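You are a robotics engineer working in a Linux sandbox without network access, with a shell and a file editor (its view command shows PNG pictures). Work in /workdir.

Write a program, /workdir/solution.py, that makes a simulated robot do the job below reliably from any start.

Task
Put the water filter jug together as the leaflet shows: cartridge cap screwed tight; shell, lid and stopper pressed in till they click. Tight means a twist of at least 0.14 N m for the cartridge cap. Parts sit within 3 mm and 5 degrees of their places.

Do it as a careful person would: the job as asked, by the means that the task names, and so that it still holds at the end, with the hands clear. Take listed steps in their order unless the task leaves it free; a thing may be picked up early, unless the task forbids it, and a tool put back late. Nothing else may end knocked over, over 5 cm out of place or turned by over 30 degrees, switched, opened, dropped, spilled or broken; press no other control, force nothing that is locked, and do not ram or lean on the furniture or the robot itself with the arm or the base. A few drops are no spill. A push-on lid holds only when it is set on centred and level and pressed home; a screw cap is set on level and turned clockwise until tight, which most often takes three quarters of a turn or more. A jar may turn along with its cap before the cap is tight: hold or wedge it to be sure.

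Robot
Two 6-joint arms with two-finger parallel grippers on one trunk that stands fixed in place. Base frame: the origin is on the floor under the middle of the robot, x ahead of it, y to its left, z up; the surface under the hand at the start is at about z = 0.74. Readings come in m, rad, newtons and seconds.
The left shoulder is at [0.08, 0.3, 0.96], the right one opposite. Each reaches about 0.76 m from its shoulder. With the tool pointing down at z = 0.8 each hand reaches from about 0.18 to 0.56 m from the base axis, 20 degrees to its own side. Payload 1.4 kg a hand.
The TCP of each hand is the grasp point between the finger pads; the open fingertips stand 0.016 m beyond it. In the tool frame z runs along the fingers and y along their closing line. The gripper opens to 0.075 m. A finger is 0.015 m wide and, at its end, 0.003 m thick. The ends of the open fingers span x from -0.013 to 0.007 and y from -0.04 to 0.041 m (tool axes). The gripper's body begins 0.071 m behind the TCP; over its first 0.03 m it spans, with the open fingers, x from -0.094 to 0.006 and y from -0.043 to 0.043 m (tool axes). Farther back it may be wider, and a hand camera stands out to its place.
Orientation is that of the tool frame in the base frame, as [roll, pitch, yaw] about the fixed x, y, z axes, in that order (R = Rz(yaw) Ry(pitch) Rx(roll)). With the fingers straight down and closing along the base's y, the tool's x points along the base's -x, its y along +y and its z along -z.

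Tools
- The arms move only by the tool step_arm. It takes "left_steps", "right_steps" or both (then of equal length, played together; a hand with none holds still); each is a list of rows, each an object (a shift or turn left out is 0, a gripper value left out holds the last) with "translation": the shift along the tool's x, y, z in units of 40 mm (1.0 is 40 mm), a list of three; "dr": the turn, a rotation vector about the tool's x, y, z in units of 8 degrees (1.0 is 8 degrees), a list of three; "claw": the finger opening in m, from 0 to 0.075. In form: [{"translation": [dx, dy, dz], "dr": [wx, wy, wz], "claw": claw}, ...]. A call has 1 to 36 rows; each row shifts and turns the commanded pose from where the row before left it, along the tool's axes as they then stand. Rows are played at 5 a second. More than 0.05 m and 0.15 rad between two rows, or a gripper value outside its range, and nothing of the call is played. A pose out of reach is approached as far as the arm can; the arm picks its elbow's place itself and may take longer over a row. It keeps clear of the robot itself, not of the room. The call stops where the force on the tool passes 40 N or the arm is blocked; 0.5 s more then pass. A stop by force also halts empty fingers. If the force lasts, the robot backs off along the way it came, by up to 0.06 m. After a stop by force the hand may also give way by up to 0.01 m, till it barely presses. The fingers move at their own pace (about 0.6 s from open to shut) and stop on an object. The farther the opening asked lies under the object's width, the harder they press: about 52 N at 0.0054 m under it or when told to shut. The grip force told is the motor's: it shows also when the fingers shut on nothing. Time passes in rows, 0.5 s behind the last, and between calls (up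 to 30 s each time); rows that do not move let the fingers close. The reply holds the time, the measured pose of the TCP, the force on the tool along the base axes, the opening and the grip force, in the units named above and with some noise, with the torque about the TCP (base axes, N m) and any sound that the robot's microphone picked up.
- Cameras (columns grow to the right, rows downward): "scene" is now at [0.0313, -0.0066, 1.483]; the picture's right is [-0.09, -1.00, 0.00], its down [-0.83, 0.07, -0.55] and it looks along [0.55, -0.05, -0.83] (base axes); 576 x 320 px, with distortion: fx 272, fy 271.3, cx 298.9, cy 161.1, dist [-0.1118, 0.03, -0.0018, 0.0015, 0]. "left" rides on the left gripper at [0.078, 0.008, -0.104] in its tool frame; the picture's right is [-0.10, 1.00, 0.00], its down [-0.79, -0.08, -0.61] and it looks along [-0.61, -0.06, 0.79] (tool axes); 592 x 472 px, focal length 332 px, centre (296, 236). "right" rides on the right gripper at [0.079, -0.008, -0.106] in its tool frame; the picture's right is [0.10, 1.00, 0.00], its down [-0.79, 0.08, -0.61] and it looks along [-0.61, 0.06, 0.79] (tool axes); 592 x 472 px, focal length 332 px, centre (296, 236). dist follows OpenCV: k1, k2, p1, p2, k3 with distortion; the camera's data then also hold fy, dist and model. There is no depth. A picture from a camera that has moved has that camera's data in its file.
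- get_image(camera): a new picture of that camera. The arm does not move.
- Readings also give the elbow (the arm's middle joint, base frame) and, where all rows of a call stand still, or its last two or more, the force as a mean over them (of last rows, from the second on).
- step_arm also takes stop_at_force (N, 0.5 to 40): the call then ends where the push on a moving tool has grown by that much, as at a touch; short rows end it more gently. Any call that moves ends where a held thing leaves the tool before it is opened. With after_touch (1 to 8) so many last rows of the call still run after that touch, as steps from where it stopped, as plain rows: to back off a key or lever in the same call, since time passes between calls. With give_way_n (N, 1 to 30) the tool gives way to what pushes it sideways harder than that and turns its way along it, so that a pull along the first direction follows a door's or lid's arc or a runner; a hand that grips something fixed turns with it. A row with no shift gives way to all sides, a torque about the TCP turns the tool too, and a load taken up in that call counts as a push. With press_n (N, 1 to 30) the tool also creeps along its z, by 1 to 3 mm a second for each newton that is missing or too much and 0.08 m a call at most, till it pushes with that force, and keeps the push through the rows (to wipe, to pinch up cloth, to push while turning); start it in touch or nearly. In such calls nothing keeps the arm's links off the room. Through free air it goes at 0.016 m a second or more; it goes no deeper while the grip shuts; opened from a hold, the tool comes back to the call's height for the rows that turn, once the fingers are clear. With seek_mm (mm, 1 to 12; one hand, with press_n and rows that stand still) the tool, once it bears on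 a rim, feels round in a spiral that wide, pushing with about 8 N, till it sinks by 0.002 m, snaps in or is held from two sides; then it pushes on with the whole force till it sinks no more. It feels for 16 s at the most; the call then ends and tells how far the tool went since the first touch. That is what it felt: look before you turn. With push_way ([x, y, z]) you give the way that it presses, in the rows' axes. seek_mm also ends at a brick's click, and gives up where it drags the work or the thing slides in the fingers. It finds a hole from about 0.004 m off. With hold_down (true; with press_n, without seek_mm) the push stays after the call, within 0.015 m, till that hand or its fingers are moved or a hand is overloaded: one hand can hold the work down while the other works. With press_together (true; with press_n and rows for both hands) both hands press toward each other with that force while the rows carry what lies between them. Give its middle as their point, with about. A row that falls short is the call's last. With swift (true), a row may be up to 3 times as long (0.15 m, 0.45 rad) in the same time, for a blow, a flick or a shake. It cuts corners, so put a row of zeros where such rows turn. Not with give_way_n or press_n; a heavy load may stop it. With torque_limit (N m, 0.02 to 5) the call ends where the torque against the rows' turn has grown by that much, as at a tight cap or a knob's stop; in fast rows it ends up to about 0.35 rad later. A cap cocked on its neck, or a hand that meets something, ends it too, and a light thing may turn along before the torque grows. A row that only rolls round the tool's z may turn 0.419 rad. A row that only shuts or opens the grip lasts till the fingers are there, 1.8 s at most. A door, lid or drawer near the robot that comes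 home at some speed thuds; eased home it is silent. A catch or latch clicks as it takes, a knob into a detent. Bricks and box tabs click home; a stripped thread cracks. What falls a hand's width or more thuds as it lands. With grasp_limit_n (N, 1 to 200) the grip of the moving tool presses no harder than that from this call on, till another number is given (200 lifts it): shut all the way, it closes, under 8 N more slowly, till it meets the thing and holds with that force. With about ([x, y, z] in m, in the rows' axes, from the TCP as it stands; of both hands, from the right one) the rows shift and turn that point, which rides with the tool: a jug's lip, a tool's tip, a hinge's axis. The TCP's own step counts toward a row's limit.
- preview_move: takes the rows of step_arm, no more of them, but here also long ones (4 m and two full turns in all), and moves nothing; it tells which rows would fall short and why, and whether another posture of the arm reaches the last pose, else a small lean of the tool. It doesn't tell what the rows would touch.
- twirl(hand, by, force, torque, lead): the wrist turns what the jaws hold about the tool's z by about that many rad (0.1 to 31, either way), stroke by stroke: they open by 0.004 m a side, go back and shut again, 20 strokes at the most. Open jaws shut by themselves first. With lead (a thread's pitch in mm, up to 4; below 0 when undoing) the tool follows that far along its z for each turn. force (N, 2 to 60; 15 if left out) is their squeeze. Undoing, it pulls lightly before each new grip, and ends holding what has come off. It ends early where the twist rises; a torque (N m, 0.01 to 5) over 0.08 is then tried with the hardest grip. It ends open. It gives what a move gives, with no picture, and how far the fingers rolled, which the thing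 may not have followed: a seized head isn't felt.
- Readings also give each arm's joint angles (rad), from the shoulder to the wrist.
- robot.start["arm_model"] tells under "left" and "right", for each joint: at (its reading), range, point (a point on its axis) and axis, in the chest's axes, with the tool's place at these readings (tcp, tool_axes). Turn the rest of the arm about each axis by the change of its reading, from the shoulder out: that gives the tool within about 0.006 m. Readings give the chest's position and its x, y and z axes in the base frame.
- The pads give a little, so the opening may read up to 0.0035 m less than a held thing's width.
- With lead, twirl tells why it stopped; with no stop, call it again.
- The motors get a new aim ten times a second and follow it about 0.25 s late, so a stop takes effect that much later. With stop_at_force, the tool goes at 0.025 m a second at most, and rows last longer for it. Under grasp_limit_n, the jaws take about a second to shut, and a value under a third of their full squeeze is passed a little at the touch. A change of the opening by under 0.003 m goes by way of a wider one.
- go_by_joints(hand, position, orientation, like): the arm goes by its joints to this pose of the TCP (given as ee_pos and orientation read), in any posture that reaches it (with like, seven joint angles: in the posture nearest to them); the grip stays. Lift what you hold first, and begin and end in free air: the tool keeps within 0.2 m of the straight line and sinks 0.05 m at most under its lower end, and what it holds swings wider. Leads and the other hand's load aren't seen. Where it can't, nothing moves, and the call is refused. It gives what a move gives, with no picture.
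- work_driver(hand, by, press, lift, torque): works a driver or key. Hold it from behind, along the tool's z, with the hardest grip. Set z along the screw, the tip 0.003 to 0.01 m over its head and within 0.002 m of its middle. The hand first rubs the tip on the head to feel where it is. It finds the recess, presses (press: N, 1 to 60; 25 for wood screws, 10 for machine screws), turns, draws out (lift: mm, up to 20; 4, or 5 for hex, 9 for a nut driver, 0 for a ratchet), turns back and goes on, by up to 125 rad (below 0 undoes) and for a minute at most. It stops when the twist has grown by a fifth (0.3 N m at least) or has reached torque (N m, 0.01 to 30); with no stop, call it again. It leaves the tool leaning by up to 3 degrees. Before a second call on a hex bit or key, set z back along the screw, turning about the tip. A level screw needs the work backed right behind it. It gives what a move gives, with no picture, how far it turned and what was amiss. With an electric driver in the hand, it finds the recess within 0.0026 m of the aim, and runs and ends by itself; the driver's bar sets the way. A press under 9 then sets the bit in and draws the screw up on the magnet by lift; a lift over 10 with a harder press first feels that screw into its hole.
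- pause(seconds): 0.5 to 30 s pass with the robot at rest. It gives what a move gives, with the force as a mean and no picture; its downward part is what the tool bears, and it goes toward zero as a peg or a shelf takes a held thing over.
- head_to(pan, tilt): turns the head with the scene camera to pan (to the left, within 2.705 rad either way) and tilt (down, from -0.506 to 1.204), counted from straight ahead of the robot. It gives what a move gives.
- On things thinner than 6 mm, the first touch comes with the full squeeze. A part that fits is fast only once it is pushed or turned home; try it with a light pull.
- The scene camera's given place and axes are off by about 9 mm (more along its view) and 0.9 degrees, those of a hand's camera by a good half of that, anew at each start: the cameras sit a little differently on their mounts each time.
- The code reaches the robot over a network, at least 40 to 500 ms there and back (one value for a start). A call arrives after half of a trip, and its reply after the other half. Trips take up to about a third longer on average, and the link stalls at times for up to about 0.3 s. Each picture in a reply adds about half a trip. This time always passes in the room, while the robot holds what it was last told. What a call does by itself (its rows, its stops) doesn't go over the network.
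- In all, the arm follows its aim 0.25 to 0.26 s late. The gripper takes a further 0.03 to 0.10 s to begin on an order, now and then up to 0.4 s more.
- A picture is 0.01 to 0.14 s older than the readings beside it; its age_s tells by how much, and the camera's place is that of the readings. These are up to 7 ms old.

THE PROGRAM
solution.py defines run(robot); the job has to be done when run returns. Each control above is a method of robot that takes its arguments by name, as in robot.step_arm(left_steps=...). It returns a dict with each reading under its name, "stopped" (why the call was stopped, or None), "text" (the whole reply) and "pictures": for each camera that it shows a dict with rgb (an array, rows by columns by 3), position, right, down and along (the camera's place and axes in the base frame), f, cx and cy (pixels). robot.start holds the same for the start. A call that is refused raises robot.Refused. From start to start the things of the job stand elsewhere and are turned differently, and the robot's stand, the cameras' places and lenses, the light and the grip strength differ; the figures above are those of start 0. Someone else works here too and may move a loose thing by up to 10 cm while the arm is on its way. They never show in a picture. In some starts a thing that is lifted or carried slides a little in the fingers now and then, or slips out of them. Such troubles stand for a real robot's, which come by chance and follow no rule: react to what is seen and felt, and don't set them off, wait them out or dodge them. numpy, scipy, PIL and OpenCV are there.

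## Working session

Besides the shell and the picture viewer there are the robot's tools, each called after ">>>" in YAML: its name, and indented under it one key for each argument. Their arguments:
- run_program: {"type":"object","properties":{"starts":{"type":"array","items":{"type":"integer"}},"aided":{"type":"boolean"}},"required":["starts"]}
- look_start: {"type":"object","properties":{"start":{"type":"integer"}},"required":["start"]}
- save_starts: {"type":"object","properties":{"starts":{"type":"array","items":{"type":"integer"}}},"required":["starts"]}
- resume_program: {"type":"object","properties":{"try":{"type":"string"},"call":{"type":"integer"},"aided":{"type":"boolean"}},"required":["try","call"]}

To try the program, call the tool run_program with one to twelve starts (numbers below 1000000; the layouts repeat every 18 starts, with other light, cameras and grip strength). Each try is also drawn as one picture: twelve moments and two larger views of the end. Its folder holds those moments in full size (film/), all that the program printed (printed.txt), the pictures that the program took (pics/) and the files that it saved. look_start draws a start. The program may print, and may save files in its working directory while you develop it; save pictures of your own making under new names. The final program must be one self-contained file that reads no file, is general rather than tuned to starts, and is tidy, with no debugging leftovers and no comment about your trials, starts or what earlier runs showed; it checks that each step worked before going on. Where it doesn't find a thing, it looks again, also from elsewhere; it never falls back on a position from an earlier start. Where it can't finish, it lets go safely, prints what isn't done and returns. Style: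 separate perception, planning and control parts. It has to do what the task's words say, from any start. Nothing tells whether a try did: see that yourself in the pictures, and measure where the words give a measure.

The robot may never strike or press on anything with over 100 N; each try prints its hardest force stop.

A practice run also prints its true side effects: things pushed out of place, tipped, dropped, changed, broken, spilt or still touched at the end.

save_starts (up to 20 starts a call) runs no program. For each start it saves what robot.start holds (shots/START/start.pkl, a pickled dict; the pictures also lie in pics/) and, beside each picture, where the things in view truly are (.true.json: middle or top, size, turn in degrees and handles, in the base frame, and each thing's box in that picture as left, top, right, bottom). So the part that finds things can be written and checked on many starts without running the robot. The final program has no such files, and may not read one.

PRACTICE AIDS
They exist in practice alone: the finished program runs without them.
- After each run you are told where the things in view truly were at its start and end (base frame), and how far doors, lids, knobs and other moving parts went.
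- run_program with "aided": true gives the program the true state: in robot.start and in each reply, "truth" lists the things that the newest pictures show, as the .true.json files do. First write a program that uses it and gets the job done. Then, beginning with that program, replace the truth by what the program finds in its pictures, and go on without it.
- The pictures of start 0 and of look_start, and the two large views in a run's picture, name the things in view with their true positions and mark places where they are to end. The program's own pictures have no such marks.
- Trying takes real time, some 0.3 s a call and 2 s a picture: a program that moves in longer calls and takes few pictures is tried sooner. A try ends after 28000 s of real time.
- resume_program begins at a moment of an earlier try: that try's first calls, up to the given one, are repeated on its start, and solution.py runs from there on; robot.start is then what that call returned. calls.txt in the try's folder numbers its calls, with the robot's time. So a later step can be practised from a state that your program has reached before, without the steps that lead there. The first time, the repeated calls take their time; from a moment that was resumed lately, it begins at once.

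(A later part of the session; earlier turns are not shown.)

```bash
cd /workdir && cat src/40_kinematics.py src/50_planning.py
```

```text
# ======================================================================================
# Planning: the arm's kinematics
# ======================================================================================

SIDES = {"left": 1, "right": -1}
POINTING_DOWN = np.diag([-1.0, 1.0, -1.0])
UPPER_ARM, FOREARM, FOREARM_BEND = 0.264, np.hypot(0.245, 0.06), np.arctan2(0.06, 0.245)
WRIST_LINK, WRIST_IN_TOOL = 0.074, np.array([-0.044, 0, -0.1663])
# Joints: base turn, shoulder, elbow, wrist pitch, wrist sway, wrist roll.
JOINT_LOW = np.array([-1.9, -1.2, FOREARM_BEND + 0.25, -1.536, -1.536, -2.059])
JOINT_HIGH = np.array([1.9, 2.059, 2.9, 1.536, 1.536, 2.059])
JOINT_STIFFNESS = np.array([80.0, 80, 80, 10, 10, 10])
MAX_OPENING = 0.075


def arm_base(hand):
    return np.array([0.06, 0.3 * SIDES[hand], 0.96])


def tool_axes(yaw, lean):
    """The fingers point down, leaning toward the direction yaw; the camera is on the other side."""
    return rot_z(yaw) @ rot_y(-lean) @ POINTING_DOWN


def solve_joints(hand, R, p):
    """Joint angles for tool poses (n, 3, 3), (n, 3), and how far each posture is from the nearest limit."""
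    wrist = p + R @ WRIST_IN_TOOL - arm_base(hand)
    base = np.arctan2(wrist[:, 1], wrist[:, 0])
    M = Rotation.from_rotvec(-base[:, None] * UP).as_matrix() @ R @ POINTING_DOWN
    pitch = np.arctan2(M[:, 0, 2], M[:, 2, 2])
    out = np.hypot(wrist[:, 0], wrist[:, 1]) - 0.02 + WRIST_LINK * np.sin(pitch)
    up = wrist[:, 2] + WRIST_LINK * np.cos(pitch)
    bend = np.arccos(np.clip((out ** 2 + up ** 2 - UPPER_ARM ** 2 - FOREARM ** 2) / (2 * UPPER_ARM * FOREARM), -1, 1))
    shoulder = np.arctan2(out, up) - np.arctan2(FOREARM * np.sin(bend), UPPER_ARM + FOREARM * np.cos(bend))
    elbow = bend + FOREARM_BEND
    joints = np.c_[base, shoulder, elbow, np.pi + pitch - shoulder - elbow,
                   -np.arcsin(M[:, 1, 2].clip(-1, 1)), np.arctan2(M[:, 1, 0], M[:, 1, 1])]
    return joints, np.minimum(joints - JOINT_LOW, JOINT_HIGH - joints).min(1)


def joints_at(hand, pose):
    return solve_joints(hand, pose.R[None], pose.p[None])[0][0]


def slack_at(hand, pose):
    return float(solve_joints(hand, pose.R[None], pose.p[None])[1][0])


def place_links(hand, joints):
    """For postures (n, 6): the tool's axes and place, and the places of the elbow and the forearm's end."""
    base, shoulder, elbow, wrist, sway, roll = joints.T
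    outward = np.c_[np.cos(base), np.sin(base), 0 * base]

    def link(length, angle):
        return length * (np.sin(angle)[:, None] * outward + np.cos(angle)[:, None] * UP)

    at_elbow = arm_base(hand) + 0.02 * outward + link(UPPER_ARM, shoulder)
    at_forearm = at_elbow + link(FOREARM, shoulder + elbow - FOREARM_BEND)
    pitch = shoulder + elbow + wrist
    turn = Rotation.from_euler("ZYX", np.c_[base, pitch - np.pi, sway]) * Rotation.from_rotvec(roll[:, None] * UP)
    R = turn.as_matrix() @ POINTING_DOWN
    return R, at_forearm + link(WRIST_LINK, pitch) - R @ WRIST_IN_TOOL, at_elbow, at_forearm


def poses_at(hand, joints):
    return [Pose(R, p) for R, p in zip(*place_links(hand, np.atleast_2d(joints))[:2])]


def pushing_aim(hand, pose, force, point):
    """What to command so that the soft joints, held at a pose, push with a force at a point, without torque."""
    joints = joints_at(hand, pose)
    local = pose.inverse().apply(point)
    here, *nudged = (p.apply(local) for p in poses_at(hand, joints + 1e-5 * np.eye(7, 6, -1)))
    torques = (np.array(nudged) - here) @ force / 1e-5
    return poses_at(hand, joints + torques / JOINT_STIFFNESS)[0]


# ======================================================================================
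# Planning: grasps, regrasps and paths
# ======================================================================================

PINCH = MM * np.array([-2.0, 0, 8])  # the point between the pads that a part's axis passes through
TIP_CORNERS = MM * np.array([(5.0, 0, 16.5), (-9, 0, 14)])
HEADINGS = np.arange(0, 360, 10) * DEG
REGRASP_COST = 3.0
STROKE = 30 * DEG  # the least that the hand must swing to either side to screw the cap on


def hand_balls(opening):
    """Balls that cover a hand, in tool axes: x, y, z, radius, and the room wanted around each."""
    half = opening / 2 / MM
    balls = [(x, side * (half + y), z, radius, room) for side in (1, -1) for x, y, z, radius, room in (
        (3, 1.5, 14.5, 2, 4), (-7, 1.5, 12, 2, 4), (2, 3, 0, 3.5, 6), (-16, 3, 0, 3.5, 6), (0, 5, -15, 5.5, 10),
        (-27, 5, -15, 5.5, 10), (-3, 9, -33, 9, 15), (-38, 9, -33, 9, 15), (-7, 13, -57, 13, 20), (-35, 13, -57, 13, 20),
        (-62, 13, -59, 13, 20))]
    balls += [(x, y, -82, 16, 20) for x in (-80, -44, -9) for y in (-32, 0, 32)]
    balls += [(-44, 0, -120, 34, 20), (-44, 0, -166, 48, 20), (25, 0, -102, 10, 20), (55, 0, -106, 10, 20), (84, 0, -112, 25, 20)]
    return MM * np.array(balls, float)


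def load_balls(held):
    """Balls that cover a part in the hand."""
    radius = min(held.shape.height / 2, 0.02)
    e1, e2 = across(held.axis)
    return np.array([(*(held.at(h) + (held.shape.radius - radius) * (np.cos(a) * e1 + np.sin(a) * e2)), 1.15 * radius, 0.02)
                     for h in (radius, held.shape.height - radius) for a in np.arange(8) * np.pi / 4])


def opening_for(part):
    return min(MAX_OPENING, part.width + 0.03)


def grasp(part, lean, side=1):
    """The part as it lies in the tool frame when the fingers hold it, leaning from its axis."""
    axis = -np.array([np.sin(lean), 0, np.cos(lean)])
    height = part.tips + ((PINCH - TIP_CORNERS) @ axis).max()
    return Body(part, PINCH - height * axis + [0, side * part.wall, 0], axis)


def touch(part, lean):
    """The part as it lies in the tool frame when the fingertips rest on its top."""
    axis = -np.array([np.sin(lean), 0, np.cos(lean)])
    return Body(part, TIP_CORNERS[0] - part.height * axis, axis)


def lean_of(held):
    return float(np.arctan2(-held.axis[0], -held.axis[2]))


def carrying(pose, held, body):
    """The tool pose nearest to a given one at which a held part coincides with a body."""
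    R = swing(pose.R @ held.axis, body.axis) @ pose.R
    return Pose(R, body.foot - R @ held.foot)


def all_round(held, body):
    """The tool poses, all round a body's axis, at which a held part coincides with it."""
    R = Rotation.from_rotvec(HEADINGS[:, None] * body.axis).as_matrix() @ swing(held.axis, body.axis)
    return R, body.foot - R @ held.foot


def backing(R):
    """The way along which a hand comes to a part on the table and leaves it."""
    return unit(UP - R[..., 2])


def turned_over(body):
    return Body(body.shape, body.top, -body.axis)


class Planner:
    def __init__(self, scene):
        self.scene = scene

    def room(self, hand, joints, opening, held=None, ignore=(), beside=None):
        """For each posture: the least clearance of the arm, as a share of the clearance wanted."""
        centres, radius, wanted = self.arm_balls(hand, joints, opening, held)
        distance = self.scene.distance(centres.reshape(-1, 3), ignore).reshape(centres.shape[:2])
        if beside is not None:
            for centre, size in zip(*beside):
                distance = np.minimum(distance, np.linalg.norm(centres - centre, axis=2) - size)
        return ((distance - radius) / wanted).min(1)

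    @staticmethod
    def arm_balls(hand, joints, opening, held=None):
        R, p, elbow, forearm = place_links(hand, joints)
        balls = hand_balls(opening) if held is None else np.vstack([hand_balls(opening), load_balls(held)])
        shares = np.linspace(0, 1, 5)[:, None]
        centres = np.concatenate([p[:, None] + balls[:, :3] @ R.transpose(0, 2, 1),
                                  elbow[:, None] + shares * (forearm - elbow)[:, None]], axis=1)
        return centres, np.r_[balls[:, 3], np.full(5, 0.05)], np.r_[balls[:, 4], np.full(5, 0.02)]

    def cost(self, hand, R, p, opening, shifts, ignore):
        """How awkward tool poses are: infinite if, with their shifts and small corrections, they can't be taken."""
        joints, slack = solve_joints(hand, R, p)
        cost = np.full(len(p), np.inf)
        good = np.flatnonzero(slack > 0.03)
        if not len(good):
            return cost
        R, p, slack = R[good], p[good], slack[good]
        room = self.room(hand, joints[good], opening, ignore=ignore)
        sideways = unit(np.cross(UP, p - arm_base(hand)))
        for shift in shifts:
            shifted, more = solve_joints(hand, R, p + np.broadcast_to(shift, (len(cost), 3))[good])
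            slack = np.minimum(slack, more)
            room = np.minimum(room, self.room(hand, shifted, opening, ignore=ignore))
        for nod in (4 * DEG, -4 * DEG):
            slack = np.minimum(slack, solve_joints(hand, Rotation.from_rotvec(nod * sideways).as_matrix() @ R, p)[1])
        strain = 2 * np.exp(-slack.clip(0) / 0.12) + 6 * np.exp(-2.2 * room.clip(0)) + 0.12 * (joints[good, 4:] ** 2).sum(1)
        cost[good] = np.where((slack > 0.01) & (room > 0.15), strain, np.inf)
        return cost

    @staticmethod
    def cheapest(cost, R, p):
        best = int(np.argmin(cost))
        return float(cost[best]), Pose(R[best], p[best])

    def on_table(self, hand, held, body):
        """The best pose in which to take a body from the table, or leave it there, with a grasp."""
        R, p = all_round(held, body)
        cost = self.cost(hand, R, p, opening_for(body.shape), [0.045 * backing(R), 0.04 * UP], [body.shape])
        return self.cheapest(cost + 1.5 * R[:, 2, 1] ** 2, R, p)

    def at_jug(self, hand, held):
        """The best pose in which to let a part go at its place in the jug."""
        part, lean = held.shape, lean_of(held)
        R, p = all_round(held, self.scene.seated(part, part.release))
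        rise = max(TANK.height * (part is not TANK), part.mouth) + 0.02 - part.release
        cost = self.cost(hand, R, p, part.width, [rise * UP], [part, JUG])
        if part is CAP:
            turning, span = self.cost(hand, R, p, MAX_OPENING, [], [part, JUG]), round(STROKE / HEADINGS[1])
            cost = cost + 0.5 * np.minimum(np.roll(turning, span) + np.roll(turning, -span), np.roll(turning, 2 * span))
        excess = np.inf if abs(lean) > part.lean + 5 * DEG else 1.5 * (abs(lean - 10 * DEG) / (part.lean - 10 * DEG)) ** 3
        return self.cheapest(cost + excess, R, p)

    def pressing(self, hand, part, force):
        """The best lean and pose in which to push on a fitted part."""
        options = []
        for lean in np.arange(10, 46, 5) * DEG:
            body, held = self.scene.seated(part), touch(part, lean)
            R, p = all_round(held, body)
            cost, pose = self.cheapest(self.cost(hand, R, p, part.press, [0.06 * UP], [part, JUG]), R, p)
            if np.isfinite(cost):
                slack = slack_at(hand, pushing_aim(hand, pose, -force * UP, body.top))
                options.append((cost + 3 * np.exp(-slack / 0.15) + 2 * lean, held, pose))
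        return min(options, key=lambda option: option[0], default=(np.inf, None, None))

    def resting_places(self, part, tilt):
        """Free places on the board and the table where a part could be set down at a tilt."""
        bodies = []
        for spot in self.scene.free_spots(part, 0.05 if tilt == 0 else 0.08):
            for azimuth in np.arange(0, 360, 30) * DEG if 0 < tilt < 3 else [0]:
                bodies.append(self.scene.lying(part, spot, np.sin(tilt) * heading(azimuth) + np.cos(tilt) * UP))
        return bodies

    def next_move(self, body):
        """How to go on with a part on the table: (hand, grasp, pose to take it in, where to set it down).
        The last is None if it can go straight into the jug. Gives None if there is no way."""
        part = body.shape
        grasps = [(hand, grasp(part, lean * DEG, side)) for hand in SIDES for side in ((1, -1) if part.wall else (1,))
                  for lean in (-50, -45, -40, -30, -15, 0, 10, 15, 20, 25, 30, 35, 40, 45, 50, 55, 60, 70)]
        picks = [self.on_table(hand, held, body) for hand, held in grasps]
        if part is BLOCK and body.tilt > 45 * DEG:
            picks = [min(pick, self.on_table(hand, held, turned_over(body)), key=lambda option: option[0])
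                     for pick, (hand, held) in zip(picks, grasps)]
        to_pick = np.array([cost for cost, _ in picks])
        onward = np.array([self.at_jug(hand, held)[0] for hand, held in grasps])
        stops, places, table = [None] * len(grasps), [], np.zeros((0, len(grasps)))
        for regrasps, tilt in enumerate(part.rests, 1):
            if (to_pick + onward).min() < regrasps * (REGRASP_COST + 2):
                break
            more = self.resting_places(part, tilt)
            places += more
            rows = [[self.on_table(hand, held, place)[0] for hand, held in grasps] for place in more]
            table = np.vstack([table, np.reshape(rows, (-1, len(grasps)))])
            for _ in range(3 if places else 0):
                via = table + REGRASP_COST + (table + onward).min(1, keepdims=True)
                for g in np.flatnonzero(via.min(0) < onward):
                    onward[g], stops[g] = via[:, g].min(), places[via[:, g].argmin()]
        best = int(np.argmin(to_pick + onward))
        return (*grasps[best], picks[best][1], stops[best]) if np.isfinite(to_pick[best] + onward[best]) else None

    def viewpoint(self, body, hands=SIDES, avoid=()):
        """A hand and a pose from which its camera sees a body well, from another side than the poses to avoid."""
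        options = []
        target = body.centre
        top = body.extent()[1]
        for hand in hands:
            yaw, lean, rise = (a.ravel() for a in np.meshgrid(
                bearing(target - arm_base(hand)) + np.arange(-90, 91, 15) * DEG, np.arange(-10, 41, 10) * DEG, (0.055, 0.09, 0.14)))
            R = np.array([tool_axes(a, b) for a, b in zip(yaw, lean)])
            sight = R @ unit([-0.42, 0, 0.9])
            camera = R @ [0.079, 0, -0.106]
            p = target + sight * ((top + rise + camera[:, 2] - target[2]) / sight[:, 2])[:, None] - camera
            cost = self.cost(hand, R, p, MAX_OPENING, [], []) + 3 * lean.clip(0) ** 2 + 12 * rise
            line = target + np.linspace(0.1, 0.9, 9)[:, None, None] * (p + camera - target)
            gap = self.scene.distance(line.reshape(-1, 3), [body.shape], ground=False).reshape(9, -1).min(0)
            cost += 2 * np.exp(-gap.clip(-0.01) / 0.012)
            for pose in avoid:
                cost += 4 * np.exp(-np.linalg.norm(p + camera - pose.apply([0.079, 0, -0.106]), axis=1) / 0.06)
            options.append((*self.cheapest(cost, R, p), hand))
        cost, pose, hand = min(options, key=lambda option: option[0])
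        return (hand, pose) if np.isfinite(cost) else None

    def path(self, hand, start, goal, opening, held, beside):
        """Postures through which an arm gets from one pose to another, clear of everything; None if there are none."""
        ends = np.array([joints_at(hand, start), joints_at(hand, goal)])
        ignore = [held.shape] if held else []
        room_at_ends = self.room(hand, ends, opening, held, ignore, beside)

        def shortfall(route):
            joints = np.vstack([np.linspace(a, b, 2 + int(np.abs(b - a).max() / 0.035)) for a, b in zip(route, route[1:])])
            away = np.abs(joints[:, None] - ends).max(2)
            wanted = np.minimum(1.2, (room_at_ends - 0.15 + 2.5 * away).min(1))
            room = self.room(hand, joints, opening, held, ignore, beside)
            return (wanted - room).max()

        def raised(pose, z, pull):
            outward = flat(pose.p - arm_base(hand))
            p = pose.p - unit(outward) * min(pull, max(0.0, norm(outward) - 0.25)) + max(0.0, z - pose.p[2]) * UP
            trials = [Pose(rot(np.cross(unit(outward), UP) * nod) @ pose.R, p) for nod in np.arange(0, 70, 5) * DEG]
            return next((joints_at(hand, t) for t in trials if slack_at(hand, t) > 0.08), joints_at(hand, pose))

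        levels = [(z, pull) for z in (0.86, 0.93, 1.0, 1.06, 1.12) for pull in (0, 0.1, 0.3)]
        firsts = [ends[0]] + [raised(start, *level) for level in levels]
        lasts = [ends[1]] + [raised(goal, *level) for level in levels]
        routes = [np.array([ends[0], a, b, ends[1]]) for a in np.unique(firsts, axis=0) for b in np.unique(lasts, axis=0)]
        routes.sort(key=lambda route: np.linalg.norm(np.diff(route, axis=0), axis=1).sum())
        best, least = None, 0.6
        for route in routes:
            lack = shortfall(route)
            if lack <= 0:
                return route
            if lack < least:
                best, least = route, lack
        return best
```

```bash
cd /workdir && cat src/60_control.py src/70_job.py
```

```text
# ======================================================================================
# Control: one arm
# ======================================================================================

class Trouble(Exception):
    """A step did not work."""


class Link:
    """The robot, its latest readings and the sounds that it has heard."""

    def __init__(self, robot):
        self.robot, self.readings, self.heard = robot, dict(robot.start), []

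    def call(self, tool, **arguments):
        try:
            reply = getattr(self.robot, tool)(**arguments)
        except self.robot.Refused as refusal:
            raise Trouble(f"the robot refused a move: {refusal}")
        self.readings.update(reply)
        self.heard += [line for line in reply["text"].splitlines() if line.startswith("heard")]
        return reply

    def clicked(self):
        return any("snap" in sound or "click" in sound for sound in self.heard)

    def picture(self, camera):
        return self.call("get_image", camera=camera)["pictures"][camera]


def eased(count):
    """Shares of a way for so many rows, slow at both ends."""
    speed = np.minimum(np.minimum(np.arange(count), np.arange(count)[::-1]) + 1, 3)
    return np.cumsum(speed) / speed.sum()


class Arm:
    def __init__(self, link, hand):
        self.link, self.hand = link, hand
        self.aim = self.pose  # the commanded pose, which the soft joints trail
        self.held = None  # the part in the fingers, in the tool frame
        self.stated_mount = self.mount = None

    @property
    def pose(self):
        readings = self.link.readings
        return Pose(Rotation.from_euler("xyz", readings[f"{self.hand}_orientation"]).as_matrix(), readings[f"{self.hand}_ee_pos"])

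    @property
    def opening(self):
        return float(self.link.readings[f"{self.hand}_grip_width"])

    @property
    def force(self):
        return np.array(self.link.readings[f"{self.hand}_ft_force"], float)

    @property
    def torque(self):
        return np.array(self.link.readings[f"{self.hand}_wrist_torque"], float)

    def play(self, poses, claw=None, **options):
        """Commands poses row by row. Gives why the robot stopped, or None."""
        if min(slack_at(self.hand, pose) for pose in poses) < min(0.0, slack_at(self.hand, self.aim)) - 0.02:
            raise Trouble("the pose is out of reach")
        poses = [a.toward(b, (i + 1) / count) for a, b in zip([self.aim, *poses], poses)
                 for count in [1 + int(max(np.divide(a.gap(b), (0.045, 0.14))))] for i in range(count)]
        for first in range(0, len(poses), 36):
            rows = []
            for pose in poses[first:first + 36]:
                step = self.aim.inverse() @ pose
                rows.append({"translation": (step.p / 0.04).tolist(), "dr": (rotvec(step.R) / (8 * DEG)).tolist()})
                self.aim = pose
            if claw is not None:
                rows[0]["claw"] = float(np.clip(claw, 0, MAX_OPENING))
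            stopped = self.link.call("step_arm", **{f"{self.hand}_steps": rows}, **options)["stopped"]
            if stopped:
                self.aim = self.pose
                return stopped
        return None

    def glide(self, poses, claw=None):
        """Commands poses on a way that should be free."""
        stopped = self.play(poses, claw)
        if stopped:
            raise Trouble(f"the arm was stopped ({stopped})")

    def line(self, goal, pace=0.012, claw=None):
        distance, angle = self.aim.gap(goal)
        count = int(np.ceil(max(distance / pace, angle / (5 * pace), 1)))
        self.glide([self.aim.toward(goal, share) for share in eased(count + 2 * (count > 1))], claw)

    def follow(self, route, claw=None):
        """Goes through postures, and checks the commanded pose against the readings at the end."""
        joints = np.vstack([np.linspace(a, b, 25) for a, b in zip(route, route[1:])])
        poses = poses_at(self.hand, joints)
        pace = (0.025, 0.1) if self.held else (0.036, 0.125)
        length = np.cumsum([0] + [max(np.divide(a.gap(b), pace)) + 1e-9 for a, b in zip(poses, poses[1:])])
        marks = eased(int(length[-1]) + 3) * length[-1]
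        self.glide(poses_at(self.hand, np.array([np.interp(marks, length, column) for column in joints.T]).T), claw)
        self.aim = self.aim.toward(self.pose, 0.25 if self.aim.gap(self.pose)[0] < 0.012 else 1)

    def settle(self, goal, tolerance=0.8 * MM, point=np.zeros(3), tries=6):
        """Nudges the command until a point of the tool is, by the readings, where the goal has it."""
        for attempt in range(tries):
            miss, turn = goal.apply(point) - self.pose.apply(point), rotvec(goal.R @ self.pose.R.T)
            crooked = attempt < 2 and norm(turn) > 0.8 * DEG
            if norm(miss * [1, 1, 0.5]) < tolerance and not crooked:
                return
            if norm(miss) > 0.015:
                raise Trouble("something holds the hand back")
            aim = self.aim.turned(rot(0.7 * turn * crooked), self.aim.apply(point))
            self.glide([aim.shifted(0.7 * miss)] * 2)

    def reach(self, goal, tolerance=0.8 * MM, point=np.zeros(3), pace=0.012, claw=None):
        self.line(goal, pace, claw)
        self.settle(goal, tolerance, point)

    def miss(self, goal, point):
        return goal.apply(point) - self.pose.apply(point)

    def steady(self, goal, point, tolerance=0.4 * MM):
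        """Brings a point of the tool plumb over where the goal has it."""
        for _ in range(5):
            miss = flat(self.miss(goal, point))
            if norm(miss) < tolerance:
                return
            self.glide([self.aim.shifted(0.7 * miss)])

    def lower(self, goal, point, step=2.5 * MM):
        """Lets a point of the tool down to where the goal has it, keeping it plumb. Gives whether it got there."""
        lags = []
        while (miss := self.miss(goal, point))[2] < -0.7 * MM:
            lags.append(self.pose.p[2] - self.aim.p[2])
            if lags[-1] > np.clip(lags[0], 0, 0.003) + 0.006:
                return False
            self.glide([self.aim.shifted(0.6 * flat(miss) + max(miss[2], -step) * UP)])
        return True

    def rub(self, goal, point):
        """Circles on the rim that the held part bears on. Gives whether it then sank to the goal."""
        middle = self.aim
        for radius in (3 * MM, 5 * MM, 7 * MM):
            self.glide([middle.shifted(radius * heading(angle)) for angle in np.arange(14) * np.pi / 6] + [middle])
            if self.miss(goal, point)[2] > -3 * MM:
                return self.lower(goal, point)
        return False

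    def grip(self, opening):
        """Sets the fingers and waits till they stand."""
        for _ in range(4):
            before = self.opening
            self.play([self.aim] * 2, opening)
            if abs(self.opening - opening) < MM or abs(self.opening - before) < 0.3 * MM:
                return

    def has(self, part):
        """Whether the shut fingers stand as far apart as this part keeps them."""
        return max(part.width - 0.006, 0.0004) < self.opening < part.width + 0.005

    def calibrate(self):
        shots = []
        for opening in (0.035, MAX_OPENING):
            self.grip(opening)
            shots.append((self.link.picture(self.hand), self.opening))
        self.stated_mount = self.pose.inverse() @ camera_of(shots[-1][0])
        match, self.mount = calibrate_mount(shots, self.stated_mount)
        return match

    def look(self):
        """A view from the hand's camera, and the tool's pose that goes with it."""
        picture = self.link.picture(self.hand)
        tool = camera_of(picture) @ self.stated_mount.inverse()
        view = View(picture, tool @ self.mount)
        view.cover_gripper(tool, self.opening)
        return view, tool


# ======================================================================================
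# Control: the job
# ======================================================================================

SEEN = 0.42  # the least match at which a part counts as found


def parking(hand):
    yaw = 70 * DEG * SIDES[hand]
    return Pose(tool_axes(yaw, 10 * DEG), arm_base(hand) + 0.3 * heading(yaw) + 0.05 * UP)


class Job:
    def __init__(self, robot):
        self.link = Link(robot)
        self.arms = {hand: Arm(self.link, hand) for hand in SIDES}
        self.scene = self.planner = None

    # ---------------------------------------------------------------- getting about

    def other(self, arm):
        return next(other for other in self.arms.values() if other is not arm)

    def travel(self, arm, goal, opening=None):
        other = self.other(arm)
        if goal.gap(parking(arm.hand))[0] > 0.01:
            self.park(other)
        centres, sizes, _ = self.planner.arm_balls(other.hand, joints_at(other.hand, other.pose)[None], other.opening)
        route = self.planner.path(arm.hand, arm.aim, goal, max(arm.opening, opening or 0), arm.held, (centres[0], sizes))
        if route is None:
            raise Trouble("there is no clear way for the arm")
        arm.follow(route, opening)

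    def park(self, arm):
        if arm.pose.gap(parking(arm.hand))[0] > 0.03:
            self.travel(arm, parking(arm.hand))

    # ---------------------------------------------------------------- looking

    def prepare(self):
        for arm in self.arms.values():
            match = arm.calibrate()
            start, end = joints_at(arm.hand, arm.aim), joints_at(arm.hand, parking(arm.hand))
            arm.follow([start, np.r_[start[0], end[1:]], end])
            if match < 0.7:
                arm.calibrate()
        self.scene = self.survey()
        self.planner = Planner(self.scene)
        self.find_jug()

    def look_at(self, body, avoid):
        choice = self.planner.viewpoint(body, avoid=avoid)
        if choice is None:
            raise Trouble(f"no hand can look at the {body.shape.name}")
        arm = self.arms[choice[0]]
        self.travel(arm, choice[1], MAX_OPENING)
        avoid.append(choice[1])
        return arm.look()

    def find_jug(self):
        tried = []
        for _ in range(3):
            view, tool = self.look_at(self.scene.jug, tried)
            match, (jug,) = locate(view, [self.scene.jug], self.scene.bodies([JUG]), 0.035, 0.05)
            if match > 0.25:
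                self.scene.shift(flat(jug.top - self.scene.jug.top))
                return
        raise Trouble("the jug is not to be seen")

    def examine(self, part):
        tried = []
        for _ in range(3):
            view, _ = self.look_at(self.scene.loose[part], tried)
            match, body = recognise(view, self.scene, self.scene.loose[part])
            if match > SEEN:
                self.scene.loose[part] = self.scene.settled(body)
                return
        raise Trouble(f"the {part.name} is not where it was")

    def check_held(self, arm, view, tool, others=()):
        """Sees how the part lies in the fingers by now."""
        part, expected = arm.held.shape, [arm.held.moved(tool)]
        if not arm.has(part):
            raise Trouble(f"the {part.name} is not in the hand")
        if len(outline(view, expected, others)[0]) > 0.5 * len(outline(view, expected)[0]):
            match, (body,) = locate(view, expected, others, 0.008)
            if match > 0.3:
                arm.held = body.moved(tool.inverse())

    def take_fix(self, arm, fix=None):
        """Looks at the jug and what is in it, and at the part in the hand."""
        view, tool = arm.look()
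        guess = fix or Fix(tool, self.scene.seated(TANK))
        bodies = [guess.expected(tool, part, part.seat) for part in self.scene.inserted]
        host, *others = bodies or [guess.expected(tool, JUG, -TANK_OVER_JUG)]
        if arm.held:
            self.check_held(arm, view, tool, bodies)
            others.append(arm.held.moved(tool))
        match, (host,) = locate(view, [host], others, 0.006 if fix else 0.02, 0.02 if fix else 0.05)
        if match < 0.2:
            raise Trouble("the jug is not where it was")
        return Fix(tool, host if bodies else Body(TANK, host.at(TANK_OVER_JUG), host.axis))

    # ---------------------------------------------------------------- taking and leaving

    def take(self, arm, held, pose):
        part = held.shape
        self.travel(arm, pose.shifted(0.045 * backing(pose.R)), opening_for(part))
        body, others = held.moved(pose), self.scene.bodies([part])
        for standoff, radius in ((0.022, 0.025), (0.0, 0.008)):
            view, tool = arm.look()
            match, (body,) = locate(view, [body], others, radius)
            if match < SEEN:
                raise Trouble(f"the {part.name} is not where it was")
            goal = carrying(pose, held, body)
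            arm.reach(goal.shifted(standoff * backing(goal.R)), 1.2 * MM + standoff / 10)
        arm.grip(0)
        arm.held = held
        del self.scene.loose[part]
        arm.line(arm.aim.shifted(0.04 * UP))
        self.check_held(arm, *arm.look(), others)

    def put_down(self, arm, place):
        part = arm.held.shape
        cost, pose = self.planner.on_table(arm.hand, arm.held, place)
        if not np.isfinite(cost):
            raise Trouble(f"the {part.name} can't be set down")
        self.travel(arm, pose.shifted(0.04 * UP))
        self.check_held(arm, *arm.look())
        pose = carrying(pose, arm.held, place)
        arm.reach(pose.shifted(0.012 * UP), 2 * MM)
        arm.lower(pose.shifted(-0.012 * UP), arm.held.foot)
        self.scene.loose[part] = place
        self.let_go(arm, opening_for(part))
        arm.line(arm.aim.shifted(0.045 * backing(pose.R)))

    def let_go(self, arm, opening):
        arm.held = None
        arm.grip(opening)

    def fetch(self, part):
        for _ in range(5):
            self.examine(part)
            move = self.planner.next_move(self.scene.loose[part])
            if move is None:
                raise Trouble(f"the {part.name} can't be taken as it lies")
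            hand, held, pose, stop = move
            self.take(self.arms[hand], held, pose)
            if stop is None:
                return self.arms[hand]
            self.put_down(self.arms[hand], stop)
        raise Trouble(f"the {part.name} can't be brought upright")

    # ---------------------------------------------------------------- fitting

    def hover(self, arm, pose):
        """Brings the held part over the jug. The tank would hide the jug, so the arm looks from beside it."""
        aside = Pose().turned(rot_z(0.2 * arm.held.foot[1] / TANK.wall), arm_base(arm.hand))
        self.travel(arm, aside @ pose)
        fix = self.take_fix(arm)
        arm.line(fix.pose_for(pose, arm.held, fix.place_of(pose, arm.held).foot[2]))
        return fix

    def enter(self, arm, near, fix):
        """Gets the held part past the rim that it has to go through or over."""
        part = arm.held.shape
        for attempt in range(6):
            arm.reach(fix.pose_for(near, arm.held, part.mouth + 0.009), 1.5 * MM, arm.held.foot, 0.008)
            if part is not TANK:
                fix = self.take_fix(arm, fix)
                arm.lower(fix.pose_for(near, arm.held, part.mouth + 0.003), arm.held.foot)
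                arm.steady(fix.pose_for(near, arm.held, part.mouth + 0.003), arm.held.foot)
            goal = fix.pose_for(near, arm.held, max(part.mouth - 0.006, part.release))
            if arm.lower(goal, arm.held.foot):
                return fix
            self.take_fix(arm, fix)
            if attempt and arm.rub(goal, arm.held.foot):
                return fix
        raise Trouble(f"the {part.name} does not go in")

    def insert(self, arm):
        part = arm.held.shape
        cost, near = self.planner.at_jug(arm.hand, arm.held)
        if not np.isfinite(cost):
            raise Trouble(f"the {part.name} can't be put in as it is held")
        rise = (max(TANK.height * (part is not TANK), part.mouth) + 0.025 - part.release) * UP
        self.link.heard.clear()
        fix = self.enter(arm, near, self.hover(arm, near.shifted(rise)))
        arm.lower(fix.pose_for(near, arm.held, part.release), arm.held.foot, 6 * MM)
        if part is CAP:
            self.screw(arm, fix)
        self.let_go(arm, part.width + 0.008)
        self.scene.inserted.append(part)
        arm.line(arm.aim.shifted(rise))
        self.take_fix(arm)

    def press(self, part):
        options = [(*self.planner.pressing(hand, part, 25), arm) for hand, arm in self.arms.items()]
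        cost, touching, near, arm = min(options, key=lambda option: option[0])
        self.travel(arm, near.shifted(0.06 * UP), part.press)
        fix = self.take_fix(arm)
        arm.reach(fix.pose_for(near, touching, part.seat + 0.012), 1.5 * MM, touching.top)
        fix = self.take_fix(arm, fix)
        arm.lower(fix.pose_for(near, touching, part.seat - 0.003), touching.top)
        pose = arm.pose
        for force in range(4, 31, 2):
            arm.play([pushing_aim(arm.hand, pose, -force * UP, pose.apply(touching.top))])
            if self.link.clicked():
                break
        arm.line(pose, 0.02)
        arm.line(pose.shifted(0.06 * UP))
        self.take_fix(arm, fix)

    def screw(self, arm, fix):
        middle, held = arm.pose, arm.held
        for stroke in range(9):
            start = arm.pose
            centre = start.apply(held.centre)
            span = STROKE * (2 if stroke else 1)
            angles = np.linspace(0, -span, 1 + round(span / (5 * DEG)))[1:]
            for chunk in [[0], *angles.reshape(-1, 3)]:
                arm.play([pushing_aim(arm.hand, start.turned(rot_z(angle), centre), -5 * UP, centre) for angle in chunk])
            arm.play([arm.pose])
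            self.let_go(arm, CAP.width + 0.009)
            arm.reach(fix.pose_for(middle.turned(rot_z(STROKE), centre), held, fix.place_of(arm.pose, held).foot[2]), MM)
            fix = self.take_fix(arm, fix)
            arm.grip(0)

    def run(self):
        self.prepare()
        for part in PARTS:
            self.insert(self.fetch(part))
            if part.press is not None:
                self.press(part)
        for arm in self.arms.values():
            self.park(arm)


def run(robot):
    Job(robot).run()
```

```bash
cd /workdir && cat dev/log.py dev/aided.py dev/truthscene.py dev/exp_clear.py; cat lg mv_; cat tmp/off.py; ls runs tmp
```

```text
# ---- development logging (not part of the final program)
import time, pickle, traceback, functools, os
np.set_printoptions(precision=1,suppress=True,linewidth=200)
cv2.setNumThreads(1)
LOG=open('log.txt','w');CALLS=open('moves.txt','w');D={'n':0,'t':0,'tiles':[],'depth':0,'fits':[],'job':None,'pic':0,'truth':{}}
def log(*a):
    print(f"[{D['n']} t{D['t']:.0f}]",*a,file=LOG,flush=True)
def mm(v): return np.round(np.asarray(v)*1000,1)
def show(b): return f"{b.shape.name} c{mm(b.centre)} ax{np.round(b.axis[:2]/DEG,1)} tilt{b.tilt/DEG:.1f}"
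_call=Link.call
def call(self,tool,**kw):
    r=_call(self,tool,**kw);D['n']+=1;D['t']=r.get('time',D['t'])
    if tool=='get_image':
        D['pic']=D['n']
        for t in r.get('truth',[]): D['truth'][t['name']]=t
    hand=next((h for h in SIDES if h+'_steps' in kw),None)
    if hand and D['job']:
        a=D['job'].arms[hand]
        print(D['n'],f"t{D['t']:.1f}",hand[0],len(kw[hand+'_steps']),'p',mm(a.pose.p),'lag',mm(a.aim.p-a.pose.p),np.round(rotvec(a.aim.R@a.pose.R.T)/DEG,1),'F',a.force,'T',np.round(a.torque*100).astype(int),f'w{a.opening*1000:.1f}','q',np.round(joints_at(hand,a.pose)/DEG,1),'dq',np.round((joints_at(hand,a.aim)-joints_at(hand,a.pose))*1000).astype(int),file=CALLS,flush=True)
    if r.get('stopped'): log('STOPPED',r['stopped'])
    for line in r['text'].split('\n'):
        if any(w in line.lower() for w in ('click','thud','crack','sound','heard','short')): log('TEXT',line[:300])
    return r
Link.call=call
def tile(view,bodies,others,label,size=300):
    pts,tan,con=outline(view,bodies,others)
    if len(pts)<3: pts=np.array([bodies[0].foot,bodies[0].top]);tan=np.ones((2,3));con=0*tan
    uv=view.project(pts);off,cl=view.edges(uv,view.normals(pts,tan),con,1.0)
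    c=(uv.min(0)+uv.max(0))/2;z=size/((uv.max(0)-uv.min(0)).max()*1.15+30)
    M=np.array([[-z,0,size/2+z*c[0]],[0,-z,size/2+z*c[1]]])
    im=cv2.warpAffine((255*(view.rgb[:,:,::-1]/255)**.8).astype(np.uint8),M,(size,size),flags=cv2.INTER_CUBIC)
    for p,o,k in zip(uv@M[:,:2].T+M[:,2],off,cl):
        cv2.circle(im,tuple(np.rint(p*16).astype(int)),12,(0,200,0) if k>.4 and abs(o)<1 else (0,0,255),-1,cv2.LINE_AA,4)
    cv2.putText(im,label,(2,14),0,.45,(0,0,0),3);cv2.putText(im,label,(2,14),0,.45,(0,255,255),1)
    return im
def keep(view,start,found,others,match,label):
    D['tiles'].append(tile(view,found,others,f"{D['pic']} {label} {match:.2f}"))
    pack=lambda bs:[(b.shape.name,b.foot,b.axis) for b in bs]
    D['fits'].append(dict(pic=D['pic'],label=label,match=match,camera=(view.camera.R,view.camera.p),free=np.packbits(view.free),start=pack(start),found=pack(found),others=pack(others)))
    log('   ',label,f'{match:.2f}',show(found[0]),'moved',mm(found[0].centre-start[0].centre))
def caller():
    import sys
    return sys._getframe(2).f_code.co_name
_locate,_recognise=locate,recognise
def locate(view,bodies,others=(),*a,**k):
    m,f=_locate(view,bodies,others,*a,**k)
    if not D['depth']: keep(view,bodies,f,others,m,caller())
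    return m,f
def recognise(view,scene,guess,*a,**k):
    D['depth']+=1
    try: m,b=_recognise(view,scene,guess,*a,**k)
    finally: D['depth']-=1
    if not D['depth']: keep(view,[guess],[b],scene.bodies([guess.shape]),m,caller())
    return m,b
def truth_line():
    T=D['truth']
    if 'filter jug' not in T or not D['job'].scene: return
    j=T['filter jug'];o=np.array(j['centre'])-.0245*heading(j['yaw']*DEG);o[2]=.876
    log('  TRUTH jug',mm(o[:2]),j['yaw'],'|',' | '.join(f"{p.name} {mm(np.array(t['centre'])-o-p.height/2*UP)} y{t['yaw']:.0f} t{t['tilt']}" for p in PARTS for t in [T.get(NAMES[p])] if t and norm(flat(np.array(t['centre'])-o))<.06))
def snapshot(job):
    B=lambda b:b and (b.shape.name,b.foot.tolist(),b.axis.tolist())
    Q=lambda p:(p.R.tolist(),p.p.tolist());S=job.scene
    if not S: return
    D.setdefault('states',{})[D['n']]=dict(arms={h:(Q(a.aim),B(a.held),Q(a.stated_mount),Q(a.mount)) for h,a in job.arms.items()},board=Q(S.board),jug=B(S.jug),loose=[B(b) for b in S.loose.values()],inserted=[p.name for p in S.inserted],readings={k:np.asarray(v).tolist() for k,v in job.link.readings.items() if k.startswith(('left_','right_'))},n=D['n'])
def restore(job,st):
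    SH={s.name:s for s in (JUG,*PARTS)};B=lambda b:b and Body(SH[b[0]],b[1],b[2])
    for h,(aim,held,sm,m) in st['arms'].items():
        a=job.arms[h];a.aim,a.held,a.stated_mount,a.mount=Pose(*aim),B(held),Pose(*sm),Pose(*m)
    S=job.scene=Scene(Pose(*st['board']));S.jug=B(st['jug']);S.loose={SH[b[0]]:B(b) for b in st['loose']};S.inserted=[SH[n] for n in st['inserted']]
    job.planner=Planner(S);D['n']=st['n']
def traced(cls,name):
    f=getattr(cls,name)
    @functools.wraps(f)
    def g(self,*a,**k):
        log(name,*[x.name if isinstance(x,Shape) else x.hand if isinstance(x,Arm) else show(x) if isinstance(x,Body) else f'{x:.4f}' if isinstance(x,float) else str(x) if isinstance(x,Exception) else '' for x in a])
        if name in ('fetch','insert','press','screw','finish','fit','recover'): snapshot(self)
        try: return f(self,*a,**k)
        except Trouble as e:
            if not hasattr(e,'seen'): e.seen=1;log('TROUBLE in',name,':',e)
            raise
    setattr(cls,name,g)
for n,f in list(vars(Job).items()):
    if callable(f) and not isinstance(f,staticmethod) and n not in ('__init__','other','park','take_fix','check_held','run'): traced(Job,n)
_lower=Arm.lower
def lower(self,goal,point,*a,**k):
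    m0=self.miss(goal,point);r=_lower(self,goal,point,*a,**k);log('  lower',r,'miss',mm(m0),'->',mm(self.miss(goal,point)));return r
Arm.lower=lower
traced(Arm,'rub')
_fix=Job.take_fix
def take_fix(self,arm,*a,**k):
    fix=_fix(self,arm,*a,**k)
    txt=''
    if arm.held:
        p=fix.place_of(arm.pose,arm.held);txt=f'held foot {mm(p.foot)} tilt {p.tilt/DEG:.1f} | in hand {mm(arm.held.foot)} lean {lean_of(arm.held)/DEG:.1f} side {arm.held.axis[1]/DEG:.1f}'
    log('  FIX',mm(fix.origin),np.round(rotvec(fix.level)[:2]/DEG,1),txt);truth_line()
    return fix
Job.take_fix=take_fix
def run(robot):
    t0,c0=time.time(),time.process_time()
    if 'STATE' in globals(): robot.start={**STATE['readings'],**robot.start}
    job=D['job']=Job(robot)
    try:
        if 'STATE' in globals(): restore(job,STATE);resumed(job)
        else: job.run()
    except Exception as e:
        log(traceback.format_exc());print('EXC',repr(e)[:200])
    T=D['tiles']
    for i in range(0,len(T),30):
        ims=T[i:i+30];ims=ims+[ims[0]*0]*(-len(ims)%6)
        cv2.imwrite(f'fits{i//30}.jpg',np.vstack([np.hstack(ims[j:j+6]) for j in range(0,len(ims),6)]))
    pickle.dump(D.get('states'),open('states.pkl','wb'))
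    pickle.dump(D['fits'],open('fits.pkl','wb'))
    print(f"calls {D['n']} sim {D['t']:.0f} wall {time.time()-t0:.0f} cpu {time.process_time()-c0:.0f}")
def survey(self):
    self.link.call('head_to',pan=0.05,tilt=1.02)
    self.link.picture('scene')
    for t in self.link.robot.start['truth']: D['truth'].setdefault(t['name'],t)
    return truth_scene(D['truth'])
Job.survey=survey
NAMES={TANK:'filter tank',SHELL:'cartridge shell',BLOCK:'carbon block',SCREEN:'filter screen',CAP:'cartridge cap',LID:'tank lid',STOPPER:'filler stopper',JUG:'filter jug'}
def truth_body(scene,part,t):
    c=np.array(t['centre']);tilt=t['tilt']*DEG
    if tilt>60*DEG: d=heading(t['yaw']*DEG+np.pi/2)
    else: d=unit([scene.beside_board(c+e)-scene.beside_board(c-e) for e in 1e-4*np.eye(3)])
    ax=np.sin(tilt)*d+np.cos(tilt)*UP
    return Body(part,c-ax*part.height/2,ax)
def truth_scene(T):
    j=T['filter jug']['centre']
    scene=Scene(Pose(p=(j[0],j[1]+.025,BOARD_Z)))
    for part in PARTS: scene.loose[part]=truth_body(scene,part,T[NAMES[part]])
    return scene
_let=Job.let_go
def let_go(self,arm,opening):
    if arm.held and arm.held.shape is TANK and arm.pose.p[2]>.9 and abs(self.scene.jug.foot[1]-.04)<.02:
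        mid=arm.aim.shifted(.004*UP)
        for a in (0,np.pi,np.pi/2,-np.pi/2):
            arm.line(mid.shifted(.009*heading(a)),.004);arm.look();log('CLEARANCE',a,mm(arm.pose.p));truth_line()
        arm.line(mid.shifted(-.004*UP))
    return _let(self,arm,opening)
Job.let_go=let_go
_enter=Job.enter
def enter(self,arm,near,fix):
    try: return _enter(self,arm,near,fix)
    except Trouble:
        if arm.held.shape not in (CAP,LID,STOPPER): raise
        return fix
Job.enter=enter
#!/bin/bash
# lg RUN FROM TO [pattern]: log lines between two call numbers
awk -v a=$2 -v b=$3 '{n=substr($1,2)+0} n>=a&&n<=b' runs/$1/log.txt | grep -E "${4:-.}" | sed -E 's/ +/ /g; s/\[ /[/g; s/\. /  /g; s/ +/ /g; s/(TRUTH jug[^|]*\|[^|]*)\|.*(\|[^|]*)$/\1\2/; s/cartridge //g' | cut -c1-${W:-170}
#!/bin/bash
awk -v a=$2 -v b=$3 '$1>=a&&$1<=b' runs/$1/moves.txt | sed -E 's/ +/ /g; s/\[ /[/g; s/\. /  /g; s/ +/ /g; s/ q \[[^]]*\]//' | cut -c1-${W:-200}
import sys,json,pickle,glob,time,os; sys.path.insert(0,'/workdir/tmp')
from sol import *
import sol
np.set_printoptions(precision=1,suppress=True,linewidth=170)
SH={s.name:s for s in (JUG,*PARTS)}
src=open('/workdir/dev/log.py').read(); exec(src[src.index('def tile'):src.index('def keep')]); exec(src[src.index('def mm'):src.index('_call=')])
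def pics(run):
    calls=[int(l.split()[0]) for l in open(f'/workdir/runs/{run}/calls.txt') if 'get_image' in l]
    fs=sorted((f for f in glob.glob(f'/workdir/runs/{run}/pics/*.png') if '/000_' not in f),key=lambda f:int(os.path.basename(f).split('_')[0]))
    return dict(zip(calls[len(calls)-len(fs):],fs))
def picture(f):
    p=json.load(open(f[:-3]+'json'));p['rgb']=cv2.imread(f)[:,:,::-1];return p
def unpack(bs): return [Body(SH[n],f,a) for n,f,a in bs]
def fits(run,sel=lambda r:True):
    P=pics(run)
    for r in pickle.load(open(f'/workdir/runs/{run}/fits.pkl','rb')):
        r['name']=r['found'][0][0]
        if not sel(r): continue
        v=View(picture(P[r['pic']]),Pose(*r['camera']));v.free=np.unpackbits(r['free'])[:v.free.size].reshape(v.free.shape)
        for k in ('start','found','others'): r[k]=unpack(r[k])
        yield v,r
def grid(ims,c):
    ims=ims+[ims[0]*0]*(-len(ims)%c); return np.vstack([np.hstack(ims[i:i+c]) for i in range(0,len(ims),c)])
runs:
002_start0
003_start0
004_start0
004_start18
004_start36
005_start0
005_start10
006_start0
006_start9
007_start0
007_start10
007_start13
007_start3
008_start10
008_start12
008_start13
008_start16
008_start3
008_start5

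tmp:
a.png
all_a.png
all_b.png
b.png
fing.py
fit0.pkl
kin0.py
kin1.py
lagfit.py
leaf0.png
off.py
p1.txt
p2.txt
plan_test.py
prof.py
sol.py
t.py
tab.py
```

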